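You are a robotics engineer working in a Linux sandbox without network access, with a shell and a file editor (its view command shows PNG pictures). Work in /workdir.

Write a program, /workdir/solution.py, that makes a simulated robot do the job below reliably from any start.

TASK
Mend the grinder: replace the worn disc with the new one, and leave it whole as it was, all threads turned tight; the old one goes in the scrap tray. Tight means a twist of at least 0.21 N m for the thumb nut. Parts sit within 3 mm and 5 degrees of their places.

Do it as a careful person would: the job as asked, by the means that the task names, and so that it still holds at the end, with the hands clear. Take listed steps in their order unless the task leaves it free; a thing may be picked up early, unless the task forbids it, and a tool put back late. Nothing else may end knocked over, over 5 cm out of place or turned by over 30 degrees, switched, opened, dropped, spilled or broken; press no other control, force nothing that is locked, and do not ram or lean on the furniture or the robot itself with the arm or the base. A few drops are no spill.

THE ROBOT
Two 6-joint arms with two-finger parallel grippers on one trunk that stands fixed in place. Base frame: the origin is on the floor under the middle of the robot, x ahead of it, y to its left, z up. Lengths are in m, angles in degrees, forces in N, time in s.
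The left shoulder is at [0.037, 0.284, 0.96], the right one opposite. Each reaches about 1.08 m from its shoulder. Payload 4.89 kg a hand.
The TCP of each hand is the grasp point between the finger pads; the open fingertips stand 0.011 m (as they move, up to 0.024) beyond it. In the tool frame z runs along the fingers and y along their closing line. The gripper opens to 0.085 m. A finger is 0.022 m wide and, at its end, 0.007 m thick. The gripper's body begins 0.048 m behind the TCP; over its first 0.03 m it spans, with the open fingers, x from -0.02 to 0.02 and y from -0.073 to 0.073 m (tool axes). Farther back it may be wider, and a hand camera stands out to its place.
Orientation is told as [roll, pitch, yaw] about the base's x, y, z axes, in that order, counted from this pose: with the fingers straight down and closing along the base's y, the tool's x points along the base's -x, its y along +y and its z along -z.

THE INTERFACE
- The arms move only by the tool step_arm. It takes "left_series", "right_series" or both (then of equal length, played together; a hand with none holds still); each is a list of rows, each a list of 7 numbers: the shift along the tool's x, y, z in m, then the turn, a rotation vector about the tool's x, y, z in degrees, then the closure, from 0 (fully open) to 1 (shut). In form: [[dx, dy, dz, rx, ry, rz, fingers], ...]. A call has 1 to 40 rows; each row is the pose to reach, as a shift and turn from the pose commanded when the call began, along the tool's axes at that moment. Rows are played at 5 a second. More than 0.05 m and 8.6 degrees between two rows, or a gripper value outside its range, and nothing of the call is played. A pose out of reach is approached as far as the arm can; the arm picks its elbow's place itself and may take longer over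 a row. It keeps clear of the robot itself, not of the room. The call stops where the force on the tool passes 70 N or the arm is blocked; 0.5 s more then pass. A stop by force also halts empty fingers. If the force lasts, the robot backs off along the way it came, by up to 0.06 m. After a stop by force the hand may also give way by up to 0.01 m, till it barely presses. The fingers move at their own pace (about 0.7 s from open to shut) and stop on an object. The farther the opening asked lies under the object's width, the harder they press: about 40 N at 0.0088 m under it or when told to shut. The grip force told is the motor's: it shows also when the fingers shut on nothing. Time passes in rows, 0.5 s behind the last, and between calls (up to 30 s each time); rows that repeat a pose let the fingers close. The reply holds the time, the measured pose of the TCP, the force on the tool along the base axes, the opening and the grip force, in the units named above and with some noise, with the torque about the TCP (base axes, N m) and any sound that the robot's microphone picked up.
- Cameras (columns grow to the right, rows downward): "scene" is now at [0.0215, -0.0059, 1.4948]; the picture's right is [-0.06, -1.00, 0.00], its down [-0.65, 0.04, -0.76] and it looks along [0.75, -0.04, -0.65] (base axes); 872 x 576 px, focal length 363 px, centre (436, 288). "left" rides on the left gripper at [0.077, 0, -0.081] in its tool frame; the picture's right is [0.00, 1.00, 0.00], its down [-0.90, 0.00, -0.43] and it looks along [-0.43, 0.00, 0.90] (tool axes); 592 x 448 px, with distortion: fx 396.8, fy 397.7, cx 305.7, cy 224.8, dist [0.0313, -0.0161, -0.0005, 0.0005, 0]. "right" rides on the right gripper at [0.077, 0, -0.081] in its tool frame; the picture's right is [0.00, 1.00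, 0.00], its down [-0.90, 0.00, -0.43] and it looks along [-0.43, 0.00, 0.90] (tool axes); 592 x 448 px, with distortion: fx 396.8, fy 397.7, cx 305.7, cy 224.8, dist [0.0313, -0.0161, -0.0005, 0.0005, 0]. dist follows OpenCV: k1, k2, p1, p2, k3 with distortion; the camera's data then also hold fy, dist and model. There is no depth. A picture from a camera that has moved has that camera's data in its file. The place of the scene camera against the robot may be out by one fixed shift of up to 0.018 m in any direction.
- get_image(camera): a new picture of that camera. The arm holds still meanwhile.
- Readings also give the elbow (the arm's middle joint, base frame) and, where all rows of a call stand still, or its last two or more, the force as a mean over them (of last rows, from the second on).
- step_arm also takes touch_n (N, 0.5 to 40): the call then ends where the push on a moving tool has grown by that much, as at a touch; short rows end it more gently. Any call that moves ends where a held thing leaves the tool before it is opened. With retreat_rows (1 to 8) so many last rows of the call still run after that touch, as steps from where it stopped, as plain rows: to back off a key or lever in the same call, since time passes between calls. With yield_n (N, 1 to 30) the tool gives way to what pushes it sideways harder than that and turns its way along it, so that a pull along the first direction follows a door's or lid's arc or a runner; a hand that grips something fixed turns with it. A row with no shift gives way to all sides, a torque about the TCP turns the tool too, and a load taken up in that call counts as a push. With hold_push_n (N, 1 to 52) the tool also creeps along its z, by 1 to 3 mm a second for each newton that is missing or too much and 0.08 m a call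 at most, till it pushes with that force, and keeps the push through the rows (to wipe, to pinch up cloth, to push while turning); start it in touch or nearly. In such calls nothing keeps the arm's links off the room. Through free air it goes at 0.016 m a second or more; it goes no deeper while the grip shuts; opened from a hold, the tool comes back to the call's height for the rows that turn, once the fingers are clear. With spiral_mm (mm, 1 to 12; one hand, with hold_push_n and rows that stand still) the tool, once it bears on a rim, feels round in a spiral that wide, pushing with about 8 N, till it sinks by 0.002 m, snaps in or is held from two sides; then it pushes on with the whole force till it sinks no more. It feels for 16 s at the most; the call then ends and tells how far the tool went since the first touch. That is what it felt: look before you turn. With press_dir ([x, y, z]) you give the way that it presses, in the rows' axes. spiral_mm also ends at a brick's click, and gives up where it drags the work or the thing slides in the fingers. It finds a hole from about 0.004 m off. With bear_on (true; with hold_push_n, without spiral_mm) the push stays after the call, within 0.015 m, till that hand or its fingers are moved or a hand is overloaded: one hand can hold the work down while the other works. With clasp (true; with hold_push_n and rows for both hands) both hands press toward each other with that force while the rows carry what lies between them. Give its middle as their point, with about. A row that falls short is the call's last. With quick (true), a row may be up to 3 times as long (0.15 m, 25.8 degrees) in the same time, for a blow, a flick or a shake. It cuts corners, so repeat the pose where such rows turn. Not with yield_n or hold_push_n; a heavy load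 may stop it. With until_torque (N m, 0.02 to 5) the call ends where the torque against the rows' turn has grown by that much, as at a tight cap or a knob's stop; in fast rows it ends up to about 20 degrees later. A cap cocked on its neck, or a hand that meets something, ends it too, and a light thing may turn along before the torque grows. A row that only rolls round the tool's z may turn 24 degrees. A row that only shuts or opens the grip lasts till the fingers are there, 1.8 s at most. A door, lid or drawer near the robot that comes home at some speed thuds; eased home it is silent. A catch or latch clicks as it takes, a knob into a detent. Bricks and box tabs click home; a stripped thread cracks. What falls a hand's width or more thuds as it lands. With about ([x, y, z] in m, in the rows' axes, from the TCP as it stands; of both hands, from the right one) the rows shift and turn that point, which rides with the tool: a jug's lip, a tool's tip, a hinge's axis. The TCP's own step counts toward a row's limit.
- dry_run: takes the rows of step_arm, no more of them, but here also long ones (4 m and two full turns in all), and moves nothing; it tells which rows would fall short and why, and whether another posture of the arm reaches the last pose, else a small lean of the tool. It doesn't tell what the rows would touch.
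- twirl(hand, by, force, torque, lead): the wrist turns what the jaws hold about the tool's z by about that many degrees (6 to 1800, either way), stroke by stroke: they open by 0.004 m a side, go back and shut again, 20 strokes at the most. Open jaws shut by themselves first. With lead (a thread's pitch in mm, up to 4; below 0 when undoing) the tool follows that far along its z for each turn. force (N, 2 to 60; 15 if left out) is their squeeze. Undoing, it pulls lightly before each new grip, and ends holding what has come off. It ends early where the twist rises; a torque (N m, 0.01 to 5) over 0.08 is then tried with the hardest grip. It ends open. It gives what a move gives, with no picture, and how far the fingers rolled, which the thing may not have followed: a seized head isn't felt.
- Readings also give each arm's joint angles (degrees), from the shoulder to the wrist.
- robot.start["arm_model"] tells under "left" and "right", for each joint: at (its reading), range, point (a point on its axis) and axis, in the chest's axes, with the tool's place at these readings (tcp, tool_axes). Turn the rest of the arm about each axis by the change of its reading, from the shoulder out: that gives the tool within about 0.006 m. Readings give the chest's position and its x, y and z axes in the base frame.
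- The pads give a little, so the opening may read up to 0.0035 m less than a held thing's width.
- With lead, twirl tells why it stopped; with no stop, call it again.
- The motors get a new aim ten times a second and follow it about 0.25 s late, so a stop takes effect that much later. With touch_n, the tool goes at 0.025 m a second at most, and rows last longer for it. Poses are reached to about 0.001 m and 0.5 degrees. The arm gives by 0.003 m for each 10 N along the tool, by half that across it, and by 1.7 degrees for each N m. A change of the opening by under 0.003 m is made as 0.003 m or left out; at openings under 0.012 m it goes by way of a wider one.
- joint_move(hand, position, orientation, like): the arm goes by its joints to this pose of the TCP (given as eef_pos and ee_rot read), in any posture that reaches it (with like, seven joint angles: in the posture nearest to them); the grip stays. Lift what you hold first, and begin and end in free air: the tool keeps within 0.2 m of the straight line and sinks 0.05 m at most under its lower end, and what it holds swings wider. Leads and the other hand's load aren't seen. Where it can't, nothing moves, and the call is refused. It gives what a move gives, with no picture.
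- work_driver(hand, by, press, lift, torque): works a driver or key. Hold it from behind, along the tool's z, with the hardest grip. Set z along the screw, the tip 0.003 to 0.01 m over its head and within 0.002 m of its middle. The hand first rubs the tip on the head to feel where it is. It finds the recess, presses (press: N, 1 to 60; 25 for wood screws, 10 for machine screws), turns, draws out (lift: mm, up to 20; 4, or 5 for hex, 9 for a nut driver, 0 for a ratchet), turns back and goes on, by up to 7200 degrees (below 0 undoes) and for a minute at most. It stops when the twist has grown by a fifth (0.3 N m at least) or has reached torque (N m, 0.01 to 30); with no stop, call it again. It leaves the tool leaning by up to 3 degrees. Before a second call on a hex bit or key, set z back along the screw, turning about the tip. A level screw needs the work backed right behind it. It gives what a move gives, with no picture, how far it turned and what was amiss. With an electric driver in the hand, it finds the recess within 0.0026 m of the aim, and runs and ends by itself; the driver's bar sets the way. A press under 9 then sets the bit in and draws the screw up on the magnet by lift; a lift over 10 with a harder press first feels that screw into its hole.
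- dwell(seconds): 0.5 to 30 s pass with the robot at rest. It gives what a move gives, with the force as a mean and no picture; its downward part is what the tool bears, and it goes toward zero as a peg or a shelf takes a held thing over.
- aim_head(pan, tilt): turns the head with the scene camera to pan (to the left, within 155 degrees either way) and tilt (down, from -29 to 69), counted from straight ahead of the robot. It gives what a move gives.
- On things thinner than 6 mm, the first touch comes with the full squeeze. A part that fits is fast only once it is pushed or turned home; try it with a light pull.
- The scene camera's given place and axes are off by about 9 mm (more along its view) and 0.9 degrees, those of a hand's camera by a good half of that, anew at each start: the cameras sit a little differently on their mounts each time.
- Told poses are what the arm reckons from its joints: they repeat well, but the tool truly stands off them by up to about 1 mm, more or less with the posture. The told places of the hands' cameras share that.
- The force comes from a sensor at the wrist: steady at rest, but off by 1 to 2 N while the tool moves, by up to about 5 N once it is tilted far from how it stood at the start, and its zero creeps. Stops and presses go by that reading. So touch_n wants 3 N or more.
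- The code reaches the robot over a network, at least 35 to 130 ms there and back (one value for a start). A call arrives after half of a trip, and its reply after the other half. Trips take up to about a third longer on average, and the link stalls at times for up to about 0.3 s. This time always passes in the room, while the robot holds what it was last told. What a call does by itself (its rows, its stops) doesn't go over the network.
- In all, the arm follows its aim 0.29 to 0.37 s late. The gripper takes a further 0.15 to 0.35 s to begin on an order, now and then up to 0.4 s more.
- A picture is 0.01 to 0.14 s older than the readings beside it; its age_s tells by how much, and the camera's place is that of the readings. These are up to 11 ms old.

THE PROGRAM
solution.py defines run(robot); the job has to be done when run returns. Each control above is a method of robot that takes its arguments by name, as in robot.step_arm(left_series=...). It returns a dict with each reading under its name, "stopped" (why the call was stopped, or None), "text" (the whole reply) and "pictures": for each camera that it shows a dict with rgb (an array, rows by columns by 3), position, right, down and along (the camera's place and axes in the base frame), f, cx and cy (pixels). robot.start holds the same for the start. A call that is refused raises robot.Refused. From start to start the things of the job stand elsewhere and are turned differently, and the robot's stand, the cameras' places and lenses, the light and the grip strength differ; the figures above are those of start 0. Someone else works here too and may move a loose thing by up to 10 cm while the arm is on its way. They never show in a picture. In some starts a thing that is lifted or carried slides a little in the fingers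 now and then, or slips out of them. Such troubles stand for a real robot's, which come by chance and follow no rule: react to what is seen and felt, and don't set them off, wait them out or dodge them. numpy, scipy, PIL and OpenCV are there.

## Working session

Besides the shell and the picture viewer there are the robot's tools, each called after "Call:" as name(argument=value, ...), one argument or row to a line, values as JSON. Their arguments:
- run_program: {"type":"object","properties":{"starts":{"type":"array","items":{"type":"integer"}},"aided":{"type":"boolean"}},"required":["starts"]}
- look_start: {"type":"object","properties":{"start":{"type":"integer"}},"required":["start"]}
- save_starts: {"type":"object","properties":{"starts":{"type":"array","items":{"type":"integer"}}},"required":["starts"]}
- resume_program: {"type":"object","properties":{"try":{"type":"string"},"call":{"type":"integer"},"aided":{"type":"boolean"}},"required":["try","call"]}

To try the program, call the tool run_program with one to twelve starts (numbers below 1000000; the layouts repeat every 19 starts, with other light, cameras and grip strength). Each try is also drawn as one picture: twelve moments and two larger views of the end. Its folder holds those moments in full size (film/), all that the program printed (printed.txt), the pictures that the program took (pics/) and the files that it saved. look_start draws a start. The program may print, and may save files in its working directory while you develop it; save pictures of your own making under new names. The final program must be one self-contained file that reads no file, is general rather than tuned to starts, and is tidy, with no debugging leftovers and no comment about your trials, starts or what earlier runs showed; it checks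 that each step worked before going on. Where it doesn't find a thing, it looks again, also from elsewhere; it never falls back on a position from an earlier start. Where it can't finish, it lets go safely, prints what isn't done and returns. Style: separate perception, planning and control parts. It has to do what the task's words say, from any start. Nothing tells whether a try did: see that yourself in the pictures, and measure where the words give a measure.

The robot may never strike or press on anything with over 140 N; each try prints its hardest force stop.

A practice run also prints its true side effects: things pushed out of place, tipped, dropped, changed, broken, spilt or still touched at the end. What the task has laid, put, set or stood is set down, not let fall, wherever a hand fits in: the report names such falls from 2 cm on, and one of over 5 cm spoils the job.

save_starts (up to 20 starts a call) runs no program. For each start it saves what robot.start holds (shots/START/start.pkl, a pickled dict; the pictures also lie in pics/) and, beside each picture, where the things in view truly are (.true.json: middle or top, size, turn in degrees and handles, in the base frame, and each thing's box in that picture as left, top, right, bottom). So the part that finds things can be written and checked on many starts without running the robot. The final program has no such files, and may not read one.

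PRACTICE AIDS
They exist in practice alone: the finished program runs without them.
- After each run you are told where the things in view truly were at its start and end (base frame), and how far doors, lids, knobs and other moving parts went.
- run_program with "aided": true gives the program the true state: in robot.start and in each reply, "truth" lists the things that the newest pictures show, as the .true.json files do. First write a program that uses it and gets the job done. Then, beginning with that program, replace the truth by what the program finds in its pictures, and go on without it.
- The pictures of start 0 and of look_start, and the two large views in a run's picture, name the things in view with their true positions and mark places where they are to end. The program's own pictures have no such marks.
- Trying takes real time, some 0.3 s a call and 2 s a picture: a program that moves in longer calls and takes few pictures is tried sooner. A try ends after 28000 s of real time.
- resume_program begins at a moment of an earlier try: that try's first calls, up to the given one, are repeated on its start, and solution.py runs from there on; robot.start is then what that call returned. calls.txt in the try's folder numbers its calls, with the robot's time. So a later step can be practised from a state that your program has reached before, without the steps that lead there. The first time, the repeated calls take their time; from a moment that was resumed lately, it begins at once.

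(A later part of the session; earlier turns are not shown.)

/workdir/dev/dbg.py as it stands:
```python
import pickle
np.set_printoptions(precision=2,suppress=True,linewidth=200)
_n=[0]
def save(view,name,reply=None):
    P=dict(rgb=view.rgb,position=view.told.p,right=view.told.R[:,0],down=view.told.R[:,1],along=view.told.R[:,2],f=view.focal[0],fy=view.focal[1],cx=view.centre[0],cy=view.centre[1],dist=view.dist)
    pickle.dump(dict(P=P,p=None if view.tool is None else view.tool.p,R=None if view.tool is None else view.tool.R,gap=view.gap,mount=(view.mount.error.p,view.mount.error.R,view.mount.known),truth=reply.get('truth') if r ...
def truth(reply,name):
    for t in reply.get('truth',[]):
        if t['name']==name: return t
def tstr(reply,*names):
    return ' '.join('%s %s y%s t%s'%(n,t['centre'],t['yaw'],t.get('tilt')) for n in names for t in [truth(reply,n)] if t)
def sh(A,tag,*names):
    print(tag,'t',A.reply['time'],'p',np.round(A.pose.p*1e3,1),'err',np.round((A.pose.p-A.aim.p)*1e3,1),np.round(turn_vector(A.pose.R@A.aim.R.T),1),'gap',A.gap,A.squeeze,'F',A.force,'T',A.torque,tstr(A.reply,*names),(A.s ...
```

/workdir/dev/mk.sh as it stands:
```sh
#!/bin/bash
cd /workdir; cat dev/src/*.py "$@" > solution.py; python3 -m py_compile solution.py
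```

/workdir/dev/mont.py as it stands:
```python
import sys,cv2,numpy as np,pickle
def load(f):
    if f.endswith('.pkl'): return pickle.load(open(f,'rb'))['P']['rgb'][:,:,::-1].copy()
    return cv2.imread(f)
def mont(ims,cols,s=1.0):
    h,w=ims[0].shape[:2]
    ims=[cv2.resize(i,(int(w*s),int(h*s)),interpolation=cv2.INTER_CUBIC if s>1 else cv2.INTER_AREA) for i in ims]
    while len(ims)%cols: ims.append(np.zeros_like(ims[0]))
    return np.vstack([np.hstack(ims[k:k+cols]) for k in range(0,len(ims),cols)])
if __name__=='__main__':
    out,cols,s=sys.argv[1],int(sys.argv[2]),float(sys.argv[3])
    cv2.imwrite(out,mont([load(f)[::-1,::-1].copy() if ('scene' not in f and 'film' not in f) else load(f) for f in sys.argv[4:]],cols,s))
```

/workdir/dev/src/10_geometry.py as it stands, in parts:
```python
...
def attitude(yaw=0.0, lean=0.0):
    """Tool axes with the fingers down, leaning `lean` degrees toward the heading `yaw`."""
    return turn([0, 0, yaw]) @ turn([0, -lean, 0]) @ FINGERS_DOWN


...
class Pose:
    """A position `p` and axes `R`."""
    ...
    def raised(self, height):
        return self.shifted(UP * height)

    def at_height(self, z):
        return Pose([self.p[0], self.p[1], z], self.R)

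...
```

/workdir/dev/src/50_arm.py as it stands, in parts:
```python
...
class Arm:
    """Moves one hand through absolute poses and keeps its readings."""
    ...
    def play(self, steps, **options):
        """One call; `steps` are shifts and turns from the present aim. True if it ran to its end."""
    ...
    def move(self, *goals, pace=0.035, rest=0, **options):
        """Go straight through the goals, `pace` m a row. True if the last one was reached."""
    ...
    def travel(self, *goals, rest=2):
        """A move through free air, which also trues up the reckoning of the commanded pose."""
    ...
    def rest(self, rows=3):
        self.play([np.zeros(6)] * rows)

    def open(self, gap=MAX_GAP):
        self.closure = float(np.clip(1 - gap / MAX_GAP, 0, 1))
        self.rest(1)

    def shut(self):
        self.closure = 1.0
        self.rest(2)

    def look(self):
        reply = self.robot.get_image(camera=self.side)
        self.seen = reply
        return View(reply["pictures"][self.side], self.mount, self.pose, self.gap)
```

View /workdir/start0/pics/000_scene.png

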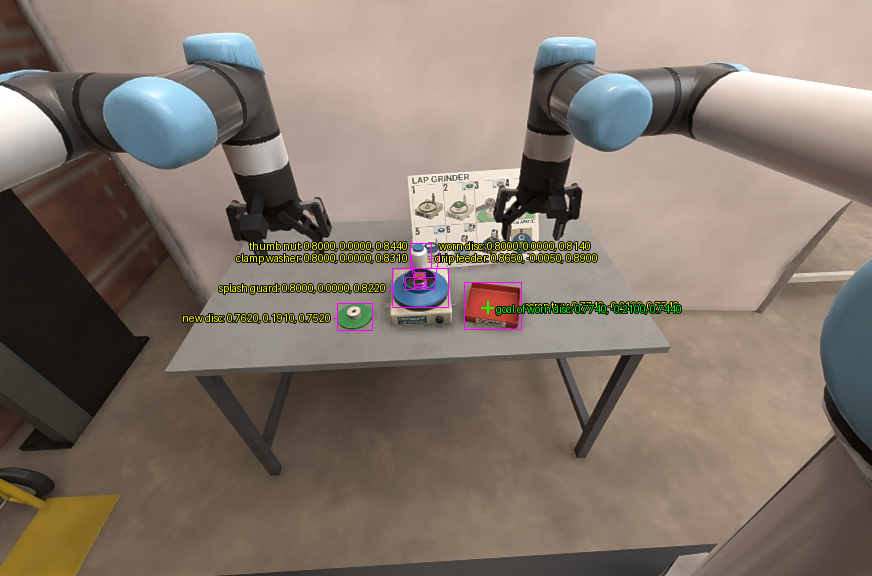

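```bash
cd /workdir; ls runs/008_start0 runs/005_start0 runs/004_start0 runs/003_start0; cat shots/0/pics/*scene*.true.json | head -c 3500; python3 dev/mont.py /tmp/m.png 3 0.8 runs/008_start0/left[0-5].pkl; cat dev/e5.py; cat dev/e4.py
```

```text
runs/003_start0:
a0.pkl
a1.pkl
a2.pkl
a3.pkl
a4.pkl
a5.pkl
calls.txt
f0.pkl
f10.pkl
f2.pkl
f4.pkl
f6.pkl
f8.pkl
film
film.png
pics
printed.txt
solution.py

runs/004_start0:
b0.pkl
b1.pkl
b2.pkl
b3.pkl
b4.pkl
b5.pkl
b6.pkl
b7.pkl
b8.pkl
calls.txt
film
film.png
pics
printed.txt
solution.py

runs/005_start0:
c0.pkl
c1.pkl
c10.pkl
c11.pkl
c2.pkl
c3.pkl
c4.pkl
c5.pkl
c6.pkl
c7.pkl
c8.pkl
c9.pkl
calls.txt
film
film.png
pics
printed.txt
solution.py

runs/008_start0:
calls.txt
film
film.png
left0.pkl
left1.pkl
left2.pkl
left3.pkl
left4.pkl
left5.pkl
pics
printed.txt
right0.pkl
right1.pkl
right2.pkl
right3.pkl
right4.pkl
right5.pkl
scene.pkl
solution.py
{"time_s": 0.0, "things": [{"name": "new disc", "centre": [0.762, 0.191, 0.752], "size": [0.101, 0.101, 0.024], "yaw": 129.0, "tilt": 0, "foot_top_z": [0.74, 0.764], "box": [337, 303, 372, 330]}, {"name": "clamp washer", "centre": [0.8, 0.0, 0.831], "size": [0.035, 0.035, 0.009], "yaw": -90.0, "tilt": 0, "foot_top_z": [0.826, 0.835], "box": [414, 279, 426, 287]}, {"name": "splash guard", "centre": [0.8, 0.0, 0.822], "size": [0.161, 0.161, 0.04], "yaw": -90.0, "tilt": 0, "foot_top_z": [0.802, 0.842], "box": [392, 268, 448, 307]}, {"name": "drip feeder", "centre": [0.865, -0.005, 0.89], "size": [0.056, 0.085, 0.061], "yaw": -90.0, "tilt": 2, "foot_top_z": [0.858, 0.922], "box": [410, 243, 431, 268]}, {"name": "thumb nut", "centre": [0.8, 0.0, 0.844], "size": [0.03, 0.03, 0.018], "yaw": -90.0, "tilt": 0, "foot_top_z": [0.835, 0.853], "box": [414, 272, 425, 284]}, {"name": "worn disc", "centre":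 [0.8, 0.0, 0.814], "size": [0.101, 0.101, 0.024], "yaw": -90.0, "tilt": 0, "foot_top_z": [0.802, 0.826], "box": [405, 277, 435, 289]}, {"name": "lap scrap", "top": [0.774, -0.21, 0.744], "size": [0.144, 0.144], "yaw": -105.0}, {"name": "scrap tray", "centre": [0.774, -0.21, 0.754], "size": [0.15, 0.15, 0.028], "yaw": -105.0, "tilt": 0, "foot_top_z": [0.74, 0.768], "box": [464, 282, 521, 329]}]}def tr(r,*names):
    return [(t['centre'],t['yaw'],t.get('tilt')) for t in r.get('truth',[]) if t['name'] in names]
def sh(A,tag):
    print(tag,A.r['time'],np.round(A.p*1000,1),A.r[A.side+'_ee_rot'],'gap',A.gap,A.r[A.side+'_finger_force'],'F',A.f,'T',A.t,tr(A.r,'thumb nut'),(A.r['stopped'] or '')[:60],[l for l in A.r['text'].split('\n') if 'sound' in l or 'hear' in l])
def run(robot):
    L=Arm(robot,'left'); R=Arm(robot,'right')
    R.go([0.8,0,0.868],rot_of([0,0,-130]),hold=2); sh(R,'start')
    R.fingers(1); sh(R,'grip')
    for k in range(12):
        R.step([[0,0,-1.25e-3*24/360,0,0,-24,1]]*2); sh(R,'turn')
    R.step([[0,0,-0.0005*k,0,0,0,1] for k in range(1,9)],touch_n=5); sh(R,'pull')
    R.step([[0,0,-0.0005*k,0,0,0,1] for k in range(1,9)],touch_n=5); sh(R,'pull')
    R.pic('d0')
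def tr(r,*names):
    for t in r.get('truth',[]):
        if not names or t['name'] in names: print('      T',t['name'],t.get('centre'),t['yaw'],t.get('tilt'),t.get('foot_top_z'))
def run(robot):
    L=Arm(robot,'left'); R=Arm(robot,'right')
    V=rot_of([0,0,0])
    R.go([0.8,0,0.867],V,hold=2); R.show()
    for k in range(8):
        R.take(robot.twirl(hand='right',by=-360,force=30,lead=-1.25)); R.show('twirl'); tr(R.r,'thumb nut','clamp washer','worn disc')
        if R.r['right_finger_force']>3: break
        R.grip=1-R.gap/0.085
        R.go([0.8,0,R.p[2]],V)
    R.grip=1
    R.pic('c0')
    R.go(R.p+[0,0,0.03],step=0.005,touch_n=10); R.show(); tr(R.r,'thumb nut')
    R.go([0.8,0,0.92],V); R.pic('c1')
    view(L,[0.8,0,0.86],0.2,[0,-62,-70]); L.show(); L.pic('c2')
    L.go([0.6,0.35,1.05],V)
    R.go([0.62,-0.08,0.92],V); R.go([0.62,-0.08,0.79],V)
    R.go([0.62,-0.08,0.75],V,step=0.002,touch_n=3); R.show('down'); tr(robot.get_image(camera='scene'),'thumb nut')
    R.open_to(0.05); R.go([0.62,-0.08,0.81],V); R.pic('c3'); R.go([0.62,-0.08,0.92],V)
    R.go([0.8,0,0.90],V); R.pic('c4')
    R.go([0.8,0,0.8515],V,step=0.005,touch_n=4); R.show(); R.fingers(1); R.show('grip')
    R.go([0.8,0,0.9],V,step=0.005,touch_n=15); R.show(); tr(R.r,'clamp washer','worn disc'); R.pic('c5')
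    R.go([0.8,0,0.92],V); R.go([0.62,0.0,0.92],V); R.go([0.62,0.0,0.79],V)
    R.go([0.62,0.0,0.75],V,step=0.002,touch_n=3); R.show('down'); tr(robot.get_image(camera='scene'),'clamp washer')
    R.open_to(0.05); R.go([0.62,0,0.81],V); R.pic('c6'); R.go([0.62,0,0.92],V)
    R.go([0.8,0,0.90],V); R.pic('c7')
    R.go([0.8,0,0.835],V,step=0.005,touch_n=4); R.show(); R.fingers(1); R.show('grip')
    R.go([0.8,0,0.9],V,step=0.005,touch_n=15); R.show(); tr(R.r,'clamp washer','worn disc'); R.pic('c8')
    R.go([0.8,0,0.92],V)
    view(L,[0.8,0,0.84],0.18,[0,-62,-70]); L.show(); L.pic('c9')
    L.go([0.6,0.35,1.05],V)
    R.go([0.774,-0.21,0.92],V); R.go([0.774,-0.21,0.80],V)
    R.go([0.774,-0.21,0.76],V,step=0.002,touch_n=3); R.show('down'); tr(robot.get_image(camera='scene'),'worn disc')
    R.open_to(0.05); R.go([0.774,-0.21,0.92],V); R.pic('c10')
    R.go([0.8,0,0.90],V); R.pic('c11')
    R.go([0.6,-0.3,1.0],V)
```

View /tmp/m.png

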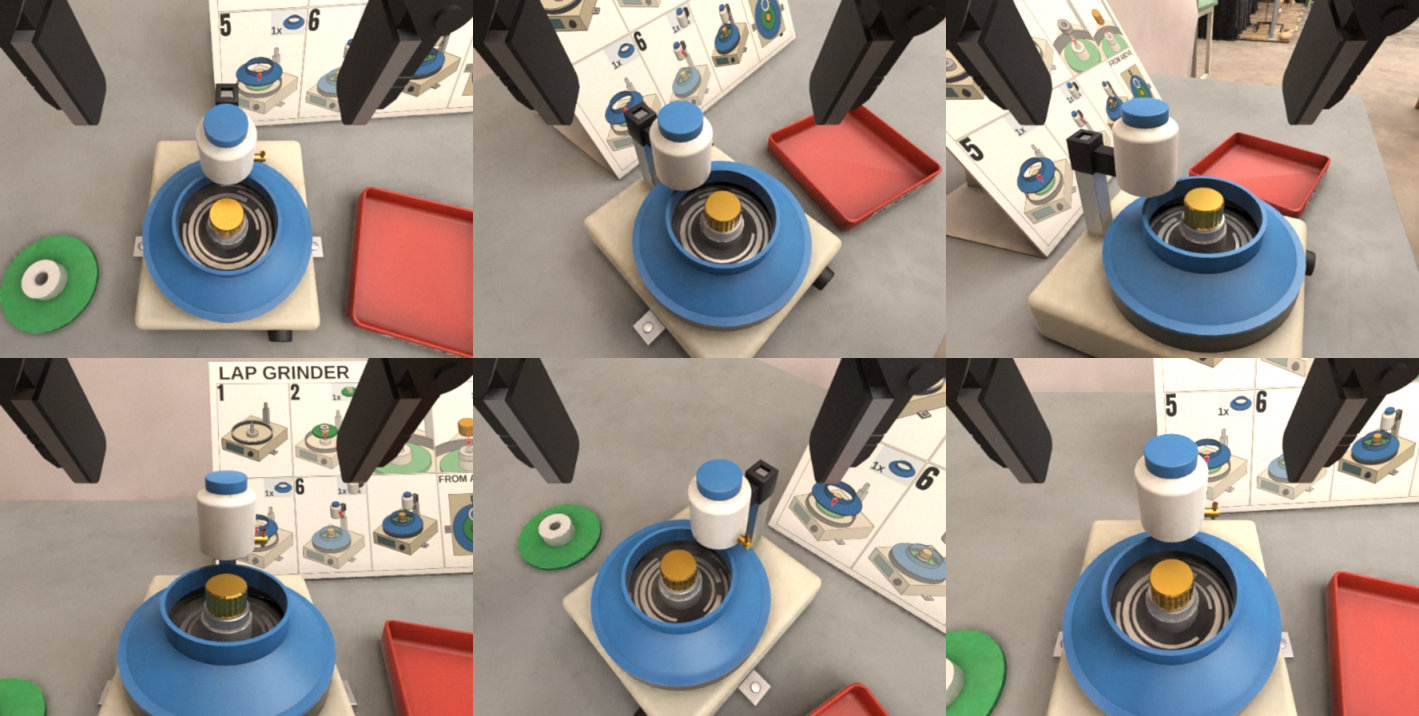

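```bash
cd /workdir; python3 dev/mont.py /tmp/m2.png 4 0.7 runs/005_start0/c{0,1,2,3,4,5,6,7,8,9,10,11}.pkl; python3 dev/mont.py /tmp/m3.png 4 0.7 runs/004_start0/b{0,1,2,3,4,5,6,7,8}.pkl runs/003_start0/a{1,2,3}.pkl
```

```text
(no output)
```

View /tmp/m2.png

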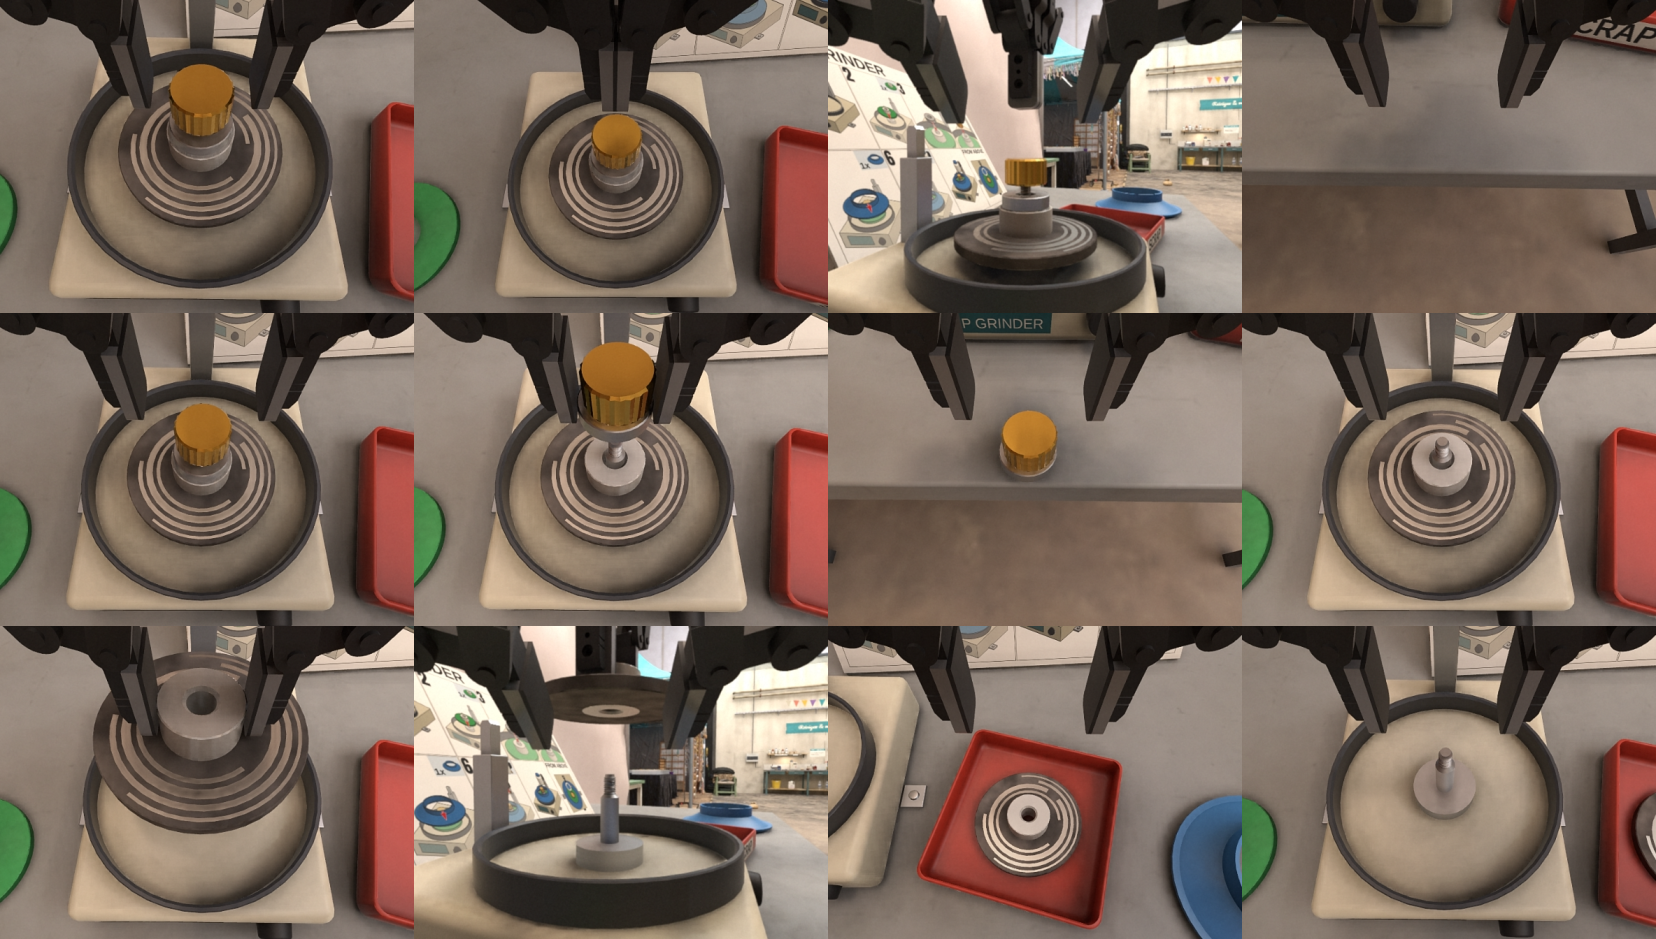

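View /tmp/m3.png

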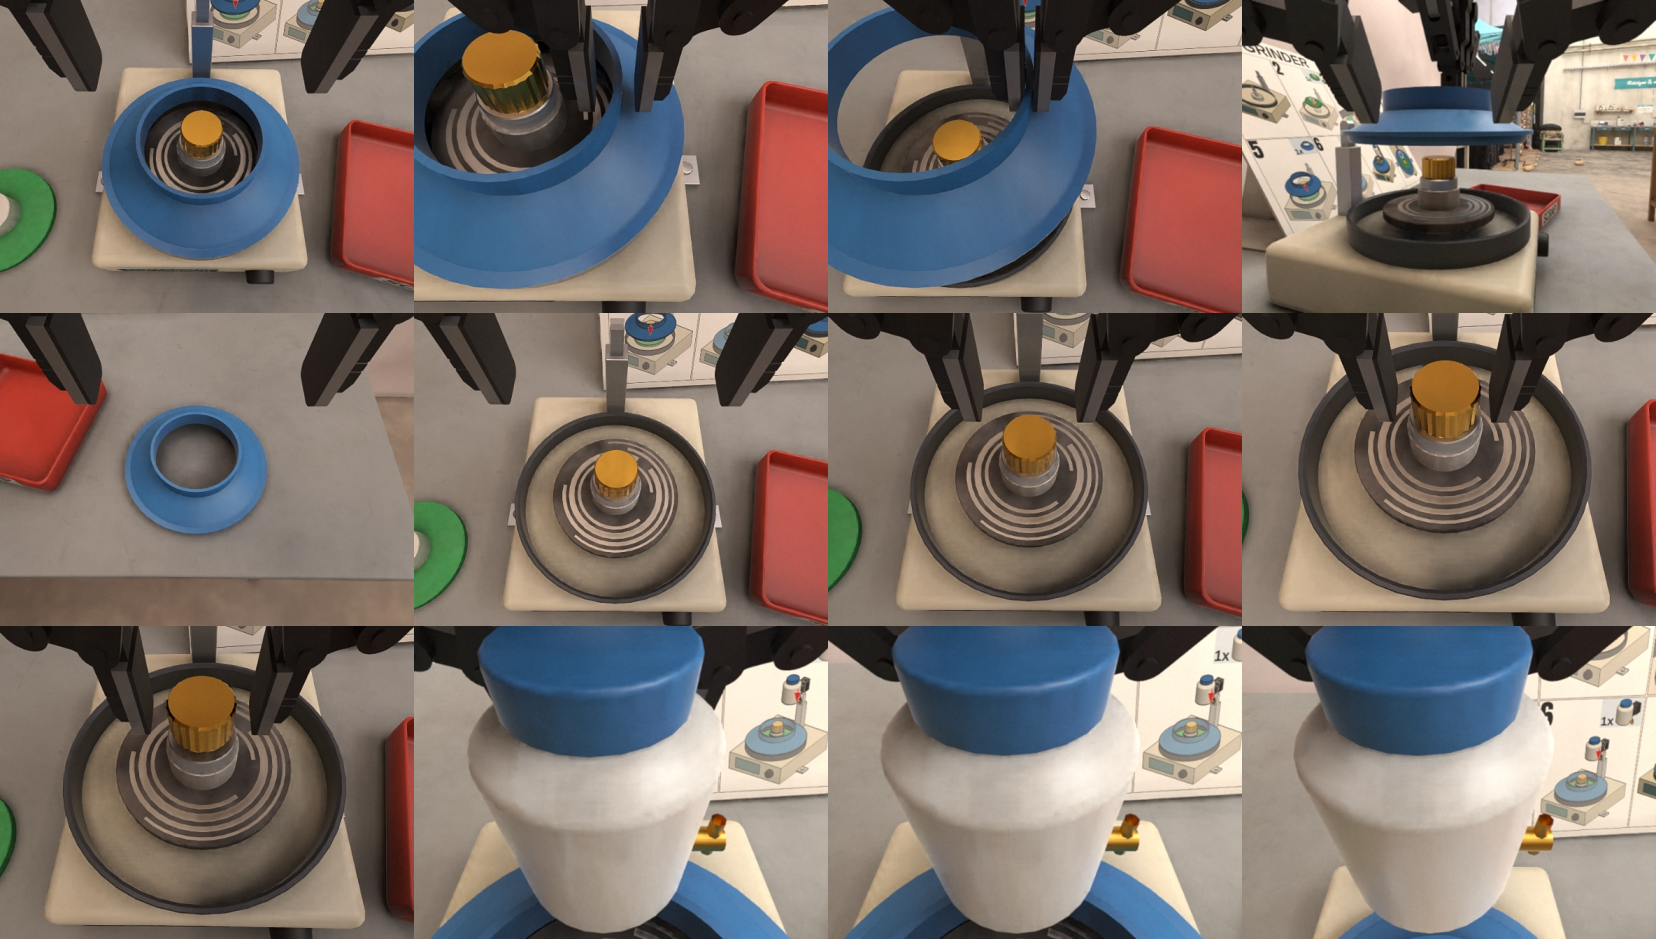

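```bash
cd /workdir; tail -5 runs/005_start0/calls.txt; tail -20 runs/005_start0/printed.txt | cut -c1-220
cat > dev/e7.py <<'EOF'
def down(A,z,tag,n=4,pace=0.003):
    ok=A.move(A.aim.at_height(z),pace=pace,touch_n=n); sh(A,tag); return ok
def T(robot,*names):
    r=robot.get_image(camera='scene'); print('    TRUTH',tstr(r,*names)); return r
def run(robot):
    L,R=Arm(robot,'left'),Arm(robot,'right')
    V=attitude()
    R.travel(Pose([0.45,-0.5,1.05],V))
    # new disc
    L.open(0.06)
    L.travel(Pose([0.762,0.191,0.90],V)); v=L.look(); save(v,'d0',L.seen)
    L.travel(Pose([0.762,0.191,0.81],V)); v=L.look(); save(v,'d1',L.seen)
    down(L,0.773,'at disc'); L.shut(); sh(L,'grip')
    L.travel(L.aim.at_height(0.90)); v=L.look(); save(v,'d2',L.seen); print(tstr(L.seen,'new disc'))
    for dx,dy in [(0.004,0),(0.003,0),(0.002,0),(0,0.0015),(0,0)]:
        L.travel(Pose([0.8+dx,dy,0.895],V),rest=3); sh(L,'above')
        ok=down(L,0.833,'insert %s %s'%(dx,dy),n=4,pace=0.004); T(robot,'new disc')
        if (dx,dy)!=(0,0): L.move(L.aim.at_height(0.895),pace=0.01)
    L.open(0.055); sh(L,'open'); L.travel(L.aim.at_height(0.92)); v=L.look(); save(v,'d3',L.seen); print(tstr(L.seen,'new disc'))
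    # nut off the washer
    L.travel(Pose([0.62,0,0.92],V)); L.travel(Pose([0.62,0,0.80],V)); down(L,0.776,'at nut'); L.shut(); sh(L,'grip')
    L.travel(L.aim.at_height(0.83)); L.travel(Pose([0.66,0.17,0.83],V));L.travel(Pose([0.66,0.17,0.775],V)); down(L,0.76,'nut down',pace=0.002); L.open(0.05); L.travel(L.aim.at_height(0.83)); v=L.look(); save(v,'d4',L.seen); print(tstr(L.seen,'thumb nut'))
    L.travel(Pose([0.62,0,0.83],V)); v=L.look(); save(v,'d5',L.seen); print(tstr(L.seen,'clamp washer'))
    L.travel(Pose([0.62,0,0.78],V)); down(L,0.765,'at washer'); L.shut(); sh(L,'grip')
    L.travel(L.aim.at_height(0.90)); v=L.look(); save(v,'d6',L.seen); print(tstr(L.seen,'clamp washer'))
    for dx,dy in [(0.004,0),(0.003,0),(0.002,0),(0,0.0015),(0,0)]:
        L.travel(Pose([0.8+dx,dy,0.885],V),rest=3); sh(L,'above')
        ok=down(L,0.848,'insert %s %s'%(dx,dy),n=4,pace=0.004); T(robot,'clamp washer')
        if (dx,dy)!=(0,0): L.move(L.aim.at_height(0.885),pace=0.01)
    L.open(0.05); sh(L,'open'); L.travel(L.aim.at_height(0.92)); v=L.look(); save(v,'d7',L.seen); print(tstr(L.seen,'clamp washer'))
EOF
dev/mk.sh dev/dbg.py dev/e7.py
```

```text
170 831.7 s step_arm
171 831.9 s get_image
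172 833.7 s step_arm
173 833.8 s get_image
174 836.5 s step_arm
down t 779.3 p [ 0.6197 -0.0797  0.764 ] rot [-0.2, 0.1, 0.2] gap 0.0 gf 29.1 F [-0.7  0.2  0.8] T [-0.02 -0.09 -0.02] J [19.5, 39.4, 0.0, 96.6, 135.9, 90.1, 19.3] stop stopped in row 16 (right hand): the force on the to
    ["stopped in row 16 (right hand): the force on the tool changed by as much as was asked; the commanded pose now lies on the row's line, as far along as the tool got"]
      T thumb nut [0.8, 0.0, 0.852] -146.0 0 [0.843, 0.861]
 t 788.2 p [8.005e-01 1.000e-04 8.524e-01] rot [-0.1, 0.0, 0.3] gap 0.0503 gf 0.0 F [-0.7  0.5  0.2] T [-0.09 -0.08 -0.02] J [20.6, 57.9, 0.0, 45.6, 103.4, 90.1, 20.3] stop None
grip t 789.7 p [ 0.8005 -0.      0.8526] rot [-0.1, 0.0, 0.3] gap 0.0352 gf 39.9 F [-0.8  0.3  0.4] T [-0.12 -0.07 -0.02] J [20.5, 57.9, 0.0, 45.6, 103.4, 90.1, 20.3] stop None
 t 792.4 p [8.002e-01 1.000e-04 8.987e-01] rot [-0.1, 0.0, 0.3] gap 0.0352 gf 39.8 F [-0.7  0.1 -2.4] T [ 0.   -0.09 -0.05] J [20.5, 56.1, 0.0, 42.1, 98.1, 90.1, 20.3] stop None
      T clamp washer [0.8, 0.0, 0.877] -90.0 0 [0.873, 0.882]
      T worn disc [0.8, 0.0, 0.814] -90.0 0 [0.802, 0.826]
down t 800.3 p [0.6198 0.     0.7663] rot [-0.2, 0.0, 0.1] gap 0.0352 gf 40.2 F [-0.7  0.4  0.8] T [-0.05 -0.08 -0.03] J [25.9, 43.6, 0.0, 87.7, 131.3, 90.2, 25.8] stop stopped in row 15 (right hand): the force on the to
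    ["stopped in row 15 (right hand): the force on the tool changed by as much as was asked; the commanded pose now lies on the row's line, as far along as the tool got"]
      T clamp washer [0.619, 0.0, 0.745] -90.0 0 [0.74, 0.749]
 t 809.6 p [8.005e-01 3.000e-04 8.353e-01] rot [-0.1, -0.2, 0.2] gap 0.05 gf 0.0 F [-0.2  0.4  0.3] T [-0.06 -0.03 -0.02] J [20.6, 58.6, 0.0, 46.8, 105.6, 90.2, 20.4] stop None
grip t 811.6 p [8.006e-01 1.000e-04 8.355e-01] rot [-0.2, -0.2, 0.1] gap 0.0395 gf 39.2 F [-0.7 -2.4  0.7] T [-0.16 -0.02 -0.02] J [20.6, 58.6, 0.0, 46.8, 105.5, 90.2, 20.4] stop None
 t 814.9 p [8.000e-01 7.000e-04 8.996e-01] rot [0.1, 0.2, 0.2] gap 0.0395 gf 38.9 F [-0.3  0.1 -1.6] T [-0.02 -0.06 -0.05] J [20.5, 56.2, 0.0, 41.9, 97.9, 89.8, 20.4] stop None
      T clamp washer [0.619, 0.0, 0.744] -90.0 0 [0.74, 0.749]
      T worn disc [0.799, 0.001, 0.878] -90.0 1 [0.865, 0.891]
 t 819.0 p [0.7742 0.0692 0.8765] rot [-0.4, -61.6, -69.8] gap 0.0496 gf 0.1 F [-2.2 -0.2  2.2] T [ 0.34 -0.34  0.27] J [1.5, 48.4, 0.0, 93.0, 175.2, 34.9, -50.5] stop None
down t 828.9 p [ 0.7739 -0.2105  0.7775] rot [0.2, -0.1, 0.2] gap 0.0395 gf 39.7 F [-0.6  1.   0.2] T [-0.18 -0.13 -0.03] J [5.9, 47.3, 0.0, 78.3, 125.8, 89.9, 5.7] stop stopped in row 13 (right hand): the force on the t
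    ["stopped in row 13 (right hand): the force on the tool changed by as much as was asked; the commanded pose now lies on the row's line, as far along as the tool got"]
      T worn disc [0.773, -0.21, 0.756] -90.0 0 [0.744, 0.769]
```

Call:
resume_program(
  try="005_start0",
  call=174,
  aided=true,
)

```text
start 0: the program ran to its end; ended at 943 s after 72 calls; force stops 0; side effects: none; picture: runs/009_start0/film.png
truly, at the start (base frame, m): new disc middle [0.762, 0.191, 0.752], turned 129.0 degrees; clamp washer middle [0.8, 0.0, 0.831], turned -90.0 degrees; splash guard middle [0.8, 0.0, 0.822], turned -90.0 degrees; drip feeder middle [0.865, -0.005, 0.89], turned -90.0 degrees; thumb nut middle [0.8, 0.0, 0.844], turned -90.0 degrees; worn disc middle [0.8, 0.0, 0.814], turned -90.0 degrees; lap scrap top [0.774, -0.21, 0.744], turned -105.0 degrees; scrap tray middle [0.774, -0.21, 0.754], turned -105.0 degrees
truly, at the end (base frame, m): new disc middle [0.8, 0.0, 0.814], turned 124.0 degrees; clamp washer middle [0.8, 0.0, 0.831], turned -90.0 degrees; splash guard middle [0.72, -0.415, 0.76], turned -90.0 degrees; thumb nut middle [0.66, 0.17, 0.749], turned -147.0 degrees; worn disc middle [0.773, -0.21, 0.756], turned -90.0 degrees; lap scrap top [0.774, -0.21, 0.744], turned -105.0 degrees; scrap tray middle [0.774, -0.21, 0.754], turned -105.0 degrees; leaflet middle [1.072, -0.188, 0.873], turned -86.0 degrees
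  765.2] err [-0.1  0.   0.2] [0.1 0.  0.1] gap 0.0496 0.1 F [0.7 0.5 0.5] T [-0.06  0.07 -0.01]   
grip t 911.3 p [619.9  -0.1 765.3] err [-0.1 -0.1  0.3] [ 0.1  0.  -0. ] gap 0.0352 39.2 F [0.6 0.4 0.5] T [-0.08  0.07 -0.01]   
clamp washer [0.619, 0.0, 0.88] y-90.0 t0
above t 915.8 p [803.6  -0.5 884.5] err [-0.4 -0.4 -0.4] [0.1 0.  0. ] gap 0.0352 39.8 F [ 0.1  0.8 -0.1] T [-0.13 -0.02 -0.02]   
insert 0.004 0 t 917.6 p [803.9  -0.5 870. ] err [-0.1 -0.4  0. ] [0.1 0.  0. ] gap 0.0352 39.6 F [0.4 0.6 0.6] T [-0.08  0.11 -0.03]  stopped in row 6 (left hand): the force on the tool changed by as much as was asked; the c 
    TRUTH clamp washer [0.803, 0.0, 0.849] y-90.0 t1
above t 920.3 p [803.   -0.5 884.8] err [ 0.  -0.5 -0.2] [0.1 0.  0. ] gap 0.0352 40.3 F [ 0.4  0.7 -0.7] T [-0.09  0.03 -0.02]   
insert 0.003 0 t 922.9 p [802.7  -0.7 856.4] err [-0.3 -0.7  0.1] [0.2 0.  0. ] gap 0.0352 39.2 F [0.3 0.7 0.4] T [-0.1   0.11  0.  ]  stopped in row 10 (left hand): the force on the tool changed by as much as was asked; the  
    TRUTH clamp washer [0.802, 0.0, 0.836] y-90.0 t2
above t 925.9 p [801.8  -0.3 885.6] err [-0.2 -0.3  0.6] [0.1 0.  0. ] gap 0.0352 39.8 F [ 0.5  0.6 -0.6] T [-0.08  0.05 -0.01]   
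insert 0.002 0 t 928.6 p [801.4  -0.2 855.4] err [-0.6 -0.2  0. ] [0.1 0.  0. ] gap 0.0352 39.7 F [0.1 0.2 0. ] T [-0.01  0.03 -0.01]  stopped in row 10 (left hand): the force on the tool changed by as much as was asked; the  
    TRUTH clamp washer [0.801, 0.0, 0.835] y-90.0 t3
above t 931.5 p [800.2   1.5 884.7] err [ 0.2  0.  -0.3] [0.1 0.  0. ] gap 0.0352 40.1 F [ 0.9  0.6 -0.8] T [-0.08  0.1  -0.02]   
insert 0 0.0015 t 934.1 p [799.9   0.9 856.6] err [-0.1 -0.6  0.1] [-0.  -0.1 -0.1] gap 0.0352 40.1 F [ 1.1 -1.1  0.6] T [-0.12  0.08 -0.01]  stopped in row 10 (left hand): the force on the tool changed by as much as was asked; the  
    TRUTH clamp washer [0.799, 0.001, 0.836] y-90.0 t3
above t 937.1 p [800.1   0.4 884.5] err [ 0.1  0.4 -0.5] [0.1 0.  0. ] gap 0.0352 39.6 F [ 0.8  0.5 -0.5] T [-0.06  0.09 -0.02]   
insert 0 0 t 939.9 p [800.   -0.6 851.3] err [ 0.  -0.6 -0. ] [0.1 0.  0. ] gap 0.0352 40.1 F [ 0.7  0.2 -0.5] T [-0.04  0.07 -0.02]  stopped in row 10 (left hand): the force on the tool changed by as much as was asked; the  
    TRUTH clamp washer [0.8, 0.0, 0.831] y-90.0 t0
open t 941.3 p [800.1  -0.6 851.3] err [ 0.1 -0.6 -0. ] [0.1 0.  0. ] gap 0.0503 0.1 F [0.7 0.6 0. ] T [-0.09  0.08 -0.01]   
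clamp washer [0.8, 0.0, 0.831] y-90.0 t0
```

```bash
cd /workdir; cut -c1-170 runs/009_start0/printed.txt | head -32; python3 dev/mont.py /tmp/m2.png 4 0.7 runs/009_start0/d{0,1,2,3,4,5,6,7}.pkl; tail -1 runs/009_start0/calls.txt
```

```text
at disc t 848.7 p [761.6 191.1 773.2] err [-0.2  0.2  0.2] [-0.1 -0.1  0.1] gap 0.0597 0.1 F [0.6 0.1 0.6] T [-0.01  0.07 -0.02]   
grip t 850.8 p [761.6 191.2 773.2] err [-0.2  0.3  0.2] [ 0.1 -0.1  0.1] gap 0.0391 40.0 F [0.1 0.3 0.8] T [-0.04  0.01 -0.01]   
new disc [0.763, 0.191, 0.879] y128.0 t0
above t 855.4 p [803.1  -0.  894.7] err [-0.8  0.  -0.2] [ 0.  -0.1  0.1] gap 0.0391 39.4 F [ 0.6  0.7 -0.5] T [-0.09  0.07 -0.02]   
insert 0.004 0 t 857.3 p [803.4  -0.  878.3] err [-0.5  0.  -0. ] [ 0.  -0.1  0.1] gap 0.0391 39.8 F [ 0.7  0.6 -0.5] T [-0.08  0.06 -0.01]  stopped in row 6 (left hand):
    TRUTH new disc [0.804, 0.0, 0.857] y128.0 t2
above t 860.0 p [803.   -0.4 895.1] err [ 0.  -0.4  0.1] [ 0.  -0.1  0.1] gap 0.0391 40.0 F [ 0.5  0.3 -0.9] T [-0.04  0.04 -0.02]   
insert 0.003 0 t 862.6 p [802.5  -0.6 864.1] err [-0.5 -0.6 -0.1] [ 0.  -0.1  0.1] gap 0.0391 39.8 F [-0.7  1.1 -0.2] T [-0.06  0.08 -0.03]  stopped in row 10 (left hand)
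    TRUTH new disc [0.803, 0.0, 0.843] y126.0 t7
above t 865.7 p [801.7  -0.5 895.3] err [-0.3 -0.5  0.3] [ 0.  -0.1  0.1] gap 0.0391 39.9 F [ 0.9  0.3 -0.9] T [-0.04  0.09 -0.02]   
insert 0.002 0 t 868.9 p [800.8  -0.7 853.2] err [-1.2 -0.7  0.1] [0.1 0.1 0.1] gap 0.0391 39.9 F [-2.5  1.3 -0.4] T [-0.04  0.17 -0.01]  stopped in row 13 (left hand): t
    TRUTH new disc [0.801, 0.0, 0.832] y126.0 t7
above t 872.2 p [799.7   1.4 895.7] err [-0.3 -0.1  0.7] [ 0.  -0.1  0.1] gap 0.0391 39.6 F [ 0.7  0.3 -0.8] T [-0.05  0.07 -0.02]   
insert 0 0.0015 t 874.9 p [800.3   1.  863.7] err [ 0.3 -0.5  0.1] [-0.1 -0.1  0.1] gap 0.0388 40.5 F [ 0.7 -0.5  1. ] T [-0.1   0.06 -0.03]  stopped in row 11 (left hand
    TRUTH new disc [0.8, 0.001, 0.843] y125.0 t4
above t 878.1 p [799.9  -0.7 895.2] err [-0.1 -0.7  0.2] [ 0.  -0.1  0.1] gap 0.0388 39.5 F [ 0.6  0.5 -0.7] T [-0.06  0.06 -0.02]   
insert 0 0 t 882.3 p [799.8  -0.7 835.3] err [-0.2 -0.7 -0. ] [ 0.  -0.2  0.1] gap 0.0388 39.8 F [0.9 0.3 0.7] T [-0.05  0.1  -0.01]  stopped in row 16 (left hand): the f
    TRUTH new disc [0.8, 0.0, 0.814] y125.0 t1
open t 883.7 p [799.8  -0.7 835.3] err [-0.2 -0.7 -0. ] [ 0.  -0.2  0.1] gap 0.0553 0.1 F [0.9 0.1 0.5] T [-0.01  0.1   0.  ]   
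new disc [0.8, 0.0, 0.814] y124.0 t0
at nut t 892.3 p [619.4   0.4 775.9] err [-0.6  0.3 -0.1] [0.1 0.  0.1] gap 0.0553 0.1 F [0.6 0.3 0.7] T [-0.04  0.07 -0.02]   
grip t 894.0 p [619.4   0.4 776. ] err [-0.6  0.3  0. ] [0.2 0.  0.1] gap 0.0296 39.8 F [0.6 0.3 0.8] T [-0.01  0.08 -0.01]   
nut down t 901.1 p [660.3 170.1 767. ] err [ 0.4  0.1 -0. ] [0.1 0.  0.1] gap 0.0296 39.3 F [0.7 0.4 0.1] T [-0.07  0.09 -0.02]  stopped in row 7 (left hand): the force o
thumb nut [0.66, 0.17, 0.749] y-147.0 t0
clamp washer [0.619, 0.001, 0.744] y-90.0 t0
at washer t 909.6 p [619.9  -0.  765.2] err [-0.1  0.   0.2] [0.1 0.  0.1] gap 0.0496 0.1 F [0.7 0.5 0.5] T [-0.06  0.07 -0.01]   
grip t 911.3 p [619.9  -0.1 765.3] err [-0.1 -0.1  0.3] [ 0.1  0.  -0. ] gap 0.0352 39.2 F [0.6 0.4 0.5] T [-0.08  0.07 -0.01]   
clamp washer [0.619, 0.0, 0.88] y-90.0 t0
above t 915.8 p [803.6  -0.5 884.5] err [-0.4 -0.4 -0.4] [0.1 0.  0. ] gap 0.0352 39.8 F [ 0.1  0.8 -0.1] T [-0.13 -0.02 -0.02]   
insert 0.004 0 t 917.6 p [803.9  -0.5 870. ] err [-0.1 -0.4  0. ] [0.1 0.  0. ] gap 0.0352 39.6 F [0.4 0.6 0.6] T [-0.08  0.11 -0.03]  stopped in row 6 (left hand): the f
    TRUTH clamp washer [0.803, 0.0, 0.849] y-90.0 t1
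above t 920.3 p [803.   -0.5 884.8] err [ 0.  -0.5 -0.2] [0.1 0.  0. ] gap 0.0352 40.3 F [ 0.4  0.7 -0.7] T [-0.09  0.03 -0.02]   
246 942.9 s get_image
```

View /tmp/m2.png

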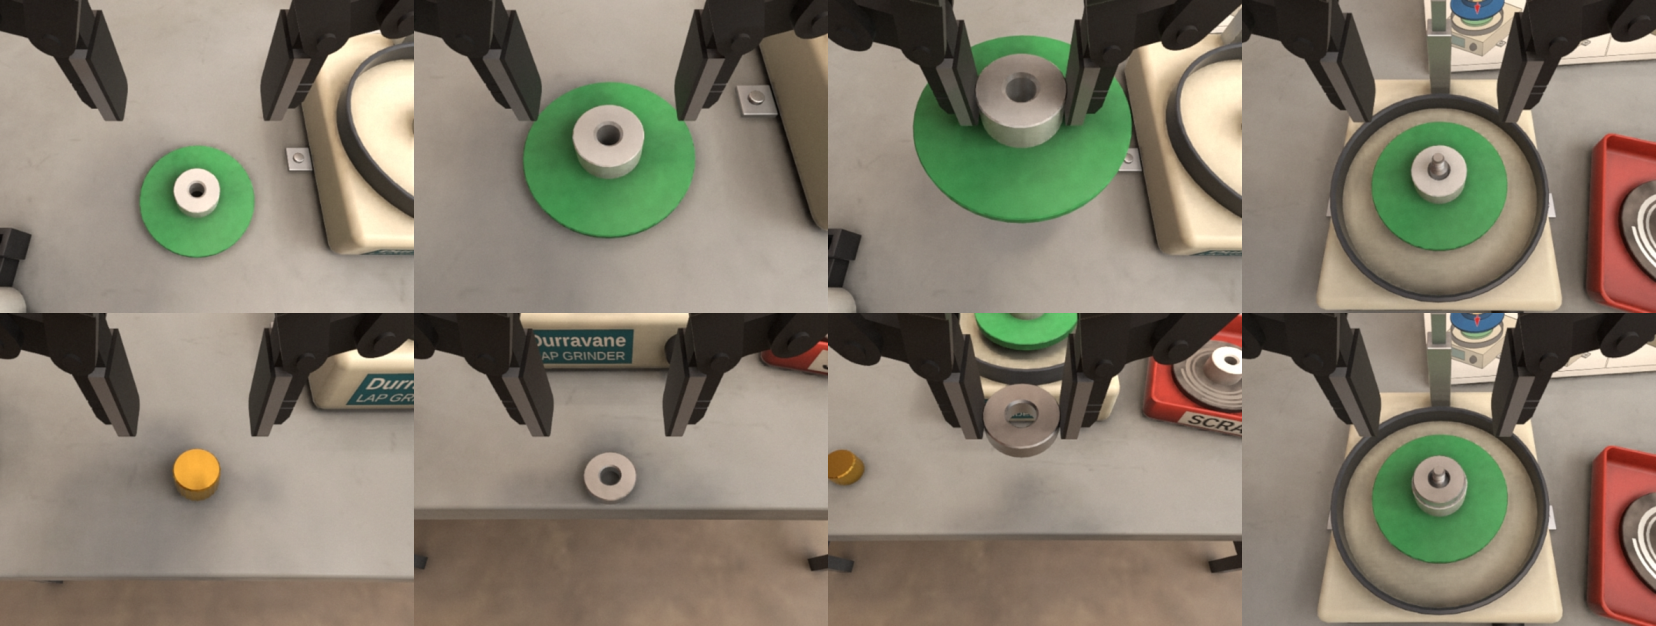

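```bash
cd /workdir; cat > dev/e8.py <<'EOF'
def down(A,z,tag,n=4,pace=0.003):
    ok=A.move(A.aim.at_height(z),pace=pace,touch_n=n); sh(A,tag); return ok
def T(robot,*names):
    r=robot.get_image(camera='scene'); print('    TRUTH',tstr(r,*names),truth(r,'thumb nut')['foot_top_z']); return r
def roll(A,deg,lead=0.00125,per=24,**o):
    n=int(np.ceil(abs(deg)/per))
    return A.play([np.array([0,0,lead*deg/360,0,0,deg])*k/n for k in range(1,n+1)],**o)
def s2(A,tag):
    print(tag,'t',A.reply['time'],'p',np.round(A.pose.p*1e3,1),'wr',A.wrist,'gap',A.gap,'F',A.force,'T',A.torque,(A.stopped or '')[:130],[l for l in A.reply['text'].split('\n') if not l.startswith(('left','right','time','chest','head','stopped in'))] or '')
def run(robot):
    L,R=Arm(robot,'left'),Arm(robot,'right')
    V=attitude()
    L.travel(Pose([0.66,0.17,0.90],V)); L.travel(Pose([0.66,0.17,0.785],V)); down(L,0.7675,'at nut'); L.shut()
    L.travel(L.aim.at_height(0.90)); v=L.look(); save(v,'e0',L.seen)
    L.travel(Pose([0.8,0.0,0.90],V)); roll(L,-140,0); s2(L,'wound')
    L.travel(Pose([0.8,0.0,0.882],L.aim.R),rest=3)
    down(L,0.86,'on tip',pace=0.002); T(robot,'thumb nut')
    L.move(L.aim.raised(-0.001),rest=3); s2(L,'press'); T(robot,'thumb nut')
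    for k in range(3):
        roll(L,96); s2(L,'turn'); T(robot,'thumb nut')
    for s in range(9):
        L.open(0.042); roll(L,-288,0); L.shut(); s2(L,'regrip')
        ok=roll(L,288,until_torque=0.1); s2(L,'turn'); T(robot,'thumb nut')
        if not ok: break
    L.rest(3); s2(L,'rest')
    L.open(0.042); s2(L,'open'); roll(L,-60,0); L.shut(); L.rest(3); s2(L,'regrip')
    for k in range(14):
        roll(L,2,0); L.rest(3); s2(L,'tight'); T(robot,'thumb nut')
        if abs(L.torque[2])>0.5: break
    L.open(0.05); s2(L,'open'); T(robot,'thumb nut','clamp washer','new disc')
    L.travel(L.aim.at_height(0.95))
EOF
dev/mk.sh dev/dbg.py dev/e8.py
```

```text
(no output)
```

Call:
resume_program(
  try="009_start0",
  call=246,
  aided=true,
)

```text
start 0: the program ran to its end; ended at 1079 s after 104 calls; force stops 0; side effects: none; picture: runs/010_start0/film.png
truly, at the start (base frame, m): new disc middle [0.762, 0.191, 0.752], turned 129.0 degrees; clamp washer middle [0.8, 0.0, 0.831], turned -90.0 degrees; splash guard middle [0.8, 0.0, 0.822], turned -90.0 degrees; drip feeder middle [0.865, -0.005, 0.89], turned -90.0 degrees; thumb nut middle [0.8, 0.0, 0.844], turned -90.0 degrees; worn disc middle [0.8, 0.0, 0.814], turned -90.0 degrees; lap scrap top [0.774, -0.21, 0.744], turned -105.0 degrees; scrap tray middle [0.774, -0.21, 0.754], turned -105.0 degrees
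truly, at the end (base frame, m): new disc middle [0.8, 0.0, 0.814], turned 124.0 degrees; clamp washer middle [0.8, 0.0, 0.831], turned -90.0 degrees; splash guard middle [0.72, -0.415, 0.76], turned -90.0 degrees; drip feeder middle [0.688, 0.335, 0.771], turned -90.0 degrees; thumb nut middle [0.8, 0.0, 0.844], turned 5.0 degrees; worn disc middle [0.773, -0.21, 0.756], turned -90.0 degrees; lap scrap top [0.774, -0.21, 0.744], turned -105.0 degrees; scrap tray middle [0.774, -0.21, 0.754], turned -105.0 degrees; leaflet middle [1.072, -0.188, 0.873], turned -86.0 degrees
 -0.6 862.4] wr 84.7 gap 0.0304 F [0.3 1.1 1.1] T [-0.1   0.11 -0.03]  
tight t 1045.7 p [800.   -0.6 862.4] wr 82.7 gap 0.0304 F [0.8 1.1 0.4] T [-0.14  0.07  0.  ]  
    TRUTH thumb nut [0.8, 0.0, 0.844] y17.0 t0 [0.835, 0.853]
tight t 1048.0 p [800.   -0.6 862.4] wr 80.6 gap 0.0304 F [0.4 0.9 0.5] T [-0.09  0.08 -0.01]  
    TRUTH thumb nut [0.8, 0.0, 0.844] y15.0 t0 [0.835, 0.853]
tight t 1050.3 p [800.   -0.6 862.4] wr 78.7 gap 0.0304 F [1.  0.3 0.5] T [-0.02  0.13  0.  ]  
    TRUTH thumb nut [0.8, 0.0, 0.844] y13.0 t0 [0.835, 0.853]
tight t 1052.6 p [800.   -0.6 862.3] wr 76.7 gap 0.0304 F [0.4 0.8 0.8] T [-0.09  0.06  0.  ]  
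    TRUTH thumb nut [0.8, 0.0, 0.844] y11.0 t0 [0.835, 0.853]
tight t 1055.0 p [800.   -0.6 862.3] wr 74.7 gap 0.0304 F [1.6 0.2 0.5] T [-0.15 -0.07  0.02]  
    TRUTH thumb nut [0.8, 0.0, 0.844] y9.0 t0 [0.835, 0.853]
tight t 1057.2 p [799.9  -0.4 862.2] wr 72.9 gap 0.0304 F [1.8 0.3 0.1] T [-0.03  0.13  0.08]  
    TRUTH thumb nut [0.8, 0.0, 0.844] y7.0 t0 [0.835, 0.853]
tight t 1059.5 p [799.9  -0.4 862.2] wr 71.0 gap 0.0304 F [1.4 0.  0.3] T [0.12 0.25 0.12]  
    TRUTH thumb nut [0.8, 0.0, 0.844] y6.0 t0 [0.835, 0.853]
tight t 1061.8 p [799.9  -0.4 862.1] wr 69.1 gap 0.03 F [1.4 0.5 0.1] T [0.02 0.2  0.12]  
    TRUTH thumb nut [0.8, 0.0, 0.844] y5.0 t0 [0.835, 0.853]
tight t 1064.2 p [799.9  -0.4 862.1] wr 67.0 gap 0.03 F [1.3 0.4 0. ] T [-0.13 -0.05  0.03]  
    TRUTH thumb nut [0.8, 0.0, 0.844] y5.0 t0 [0.835, 0.853]
tight t 1066.5 p [799.9  -0.4 862. ] wr 64.9 gap 0.03 F [0.1 0.7 1. ] T [-0.08  0.07  0.11]  
    TRUTH thumb nut [0.8, 0.0, 0.844] y5.0 t0 [0.835, 0.853]
tight t 1068.8 p [799.9  -0.4 862. ] wr 62.6 gap 0.03 F [-0.2  1.   0.8] T [-0.21 -0.1  -0.01]  
    TRUTH thumb nut [0.8, 0.0, 0.844] y5.0 t0 [0.835, 0.853]
tight t 1071.1 p [799.9  -0.4 861.9] wr 60.5 gap 0.0296 F [0.8 0.6 0.8] T [ 0.06  0.26 -0.05]  
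    TRUTH thumb nut [0.8, 0.0, 0.844] y5.0 t0 [0.835, 0.853]
tight t 1073.4 p [799.9  -0.4 861.9] wr 58.7 gap 0.0296 F [0.6 1.1 0.3] T [-0.25 -0.09 -0.11]  
    TRUTH thumb nut [0.8, 0.0, 0.844] y5.0 t0 [0.835, 0.853]
tight t 1075.7 p [799.9  -0.4 861.9] wr 56.6 gap 0.0293 F [-0.1  1.1  1.2] T [-0.22 -0.06  0.01]  
    TRUTH thumb nut [0.8, 0.0, 0.844] y5.0 t0 [0.835, 0.853]
open t 1077.2 p [799.9  -0.4 861.9] wr 56.6 gap 0.0496 F [1.  0.4 0.3] T [-0.05  0.12 -0.01]  
    TRUTH thumb nut [0.8, 0.0, 0.844] y5.0 t0 clamp washer [0.8, 0.0, 0.831] y-90.0 t0 new disc [0.8, 0.0, 0.814] y124.0 t0 [0.835, 0.853]
```

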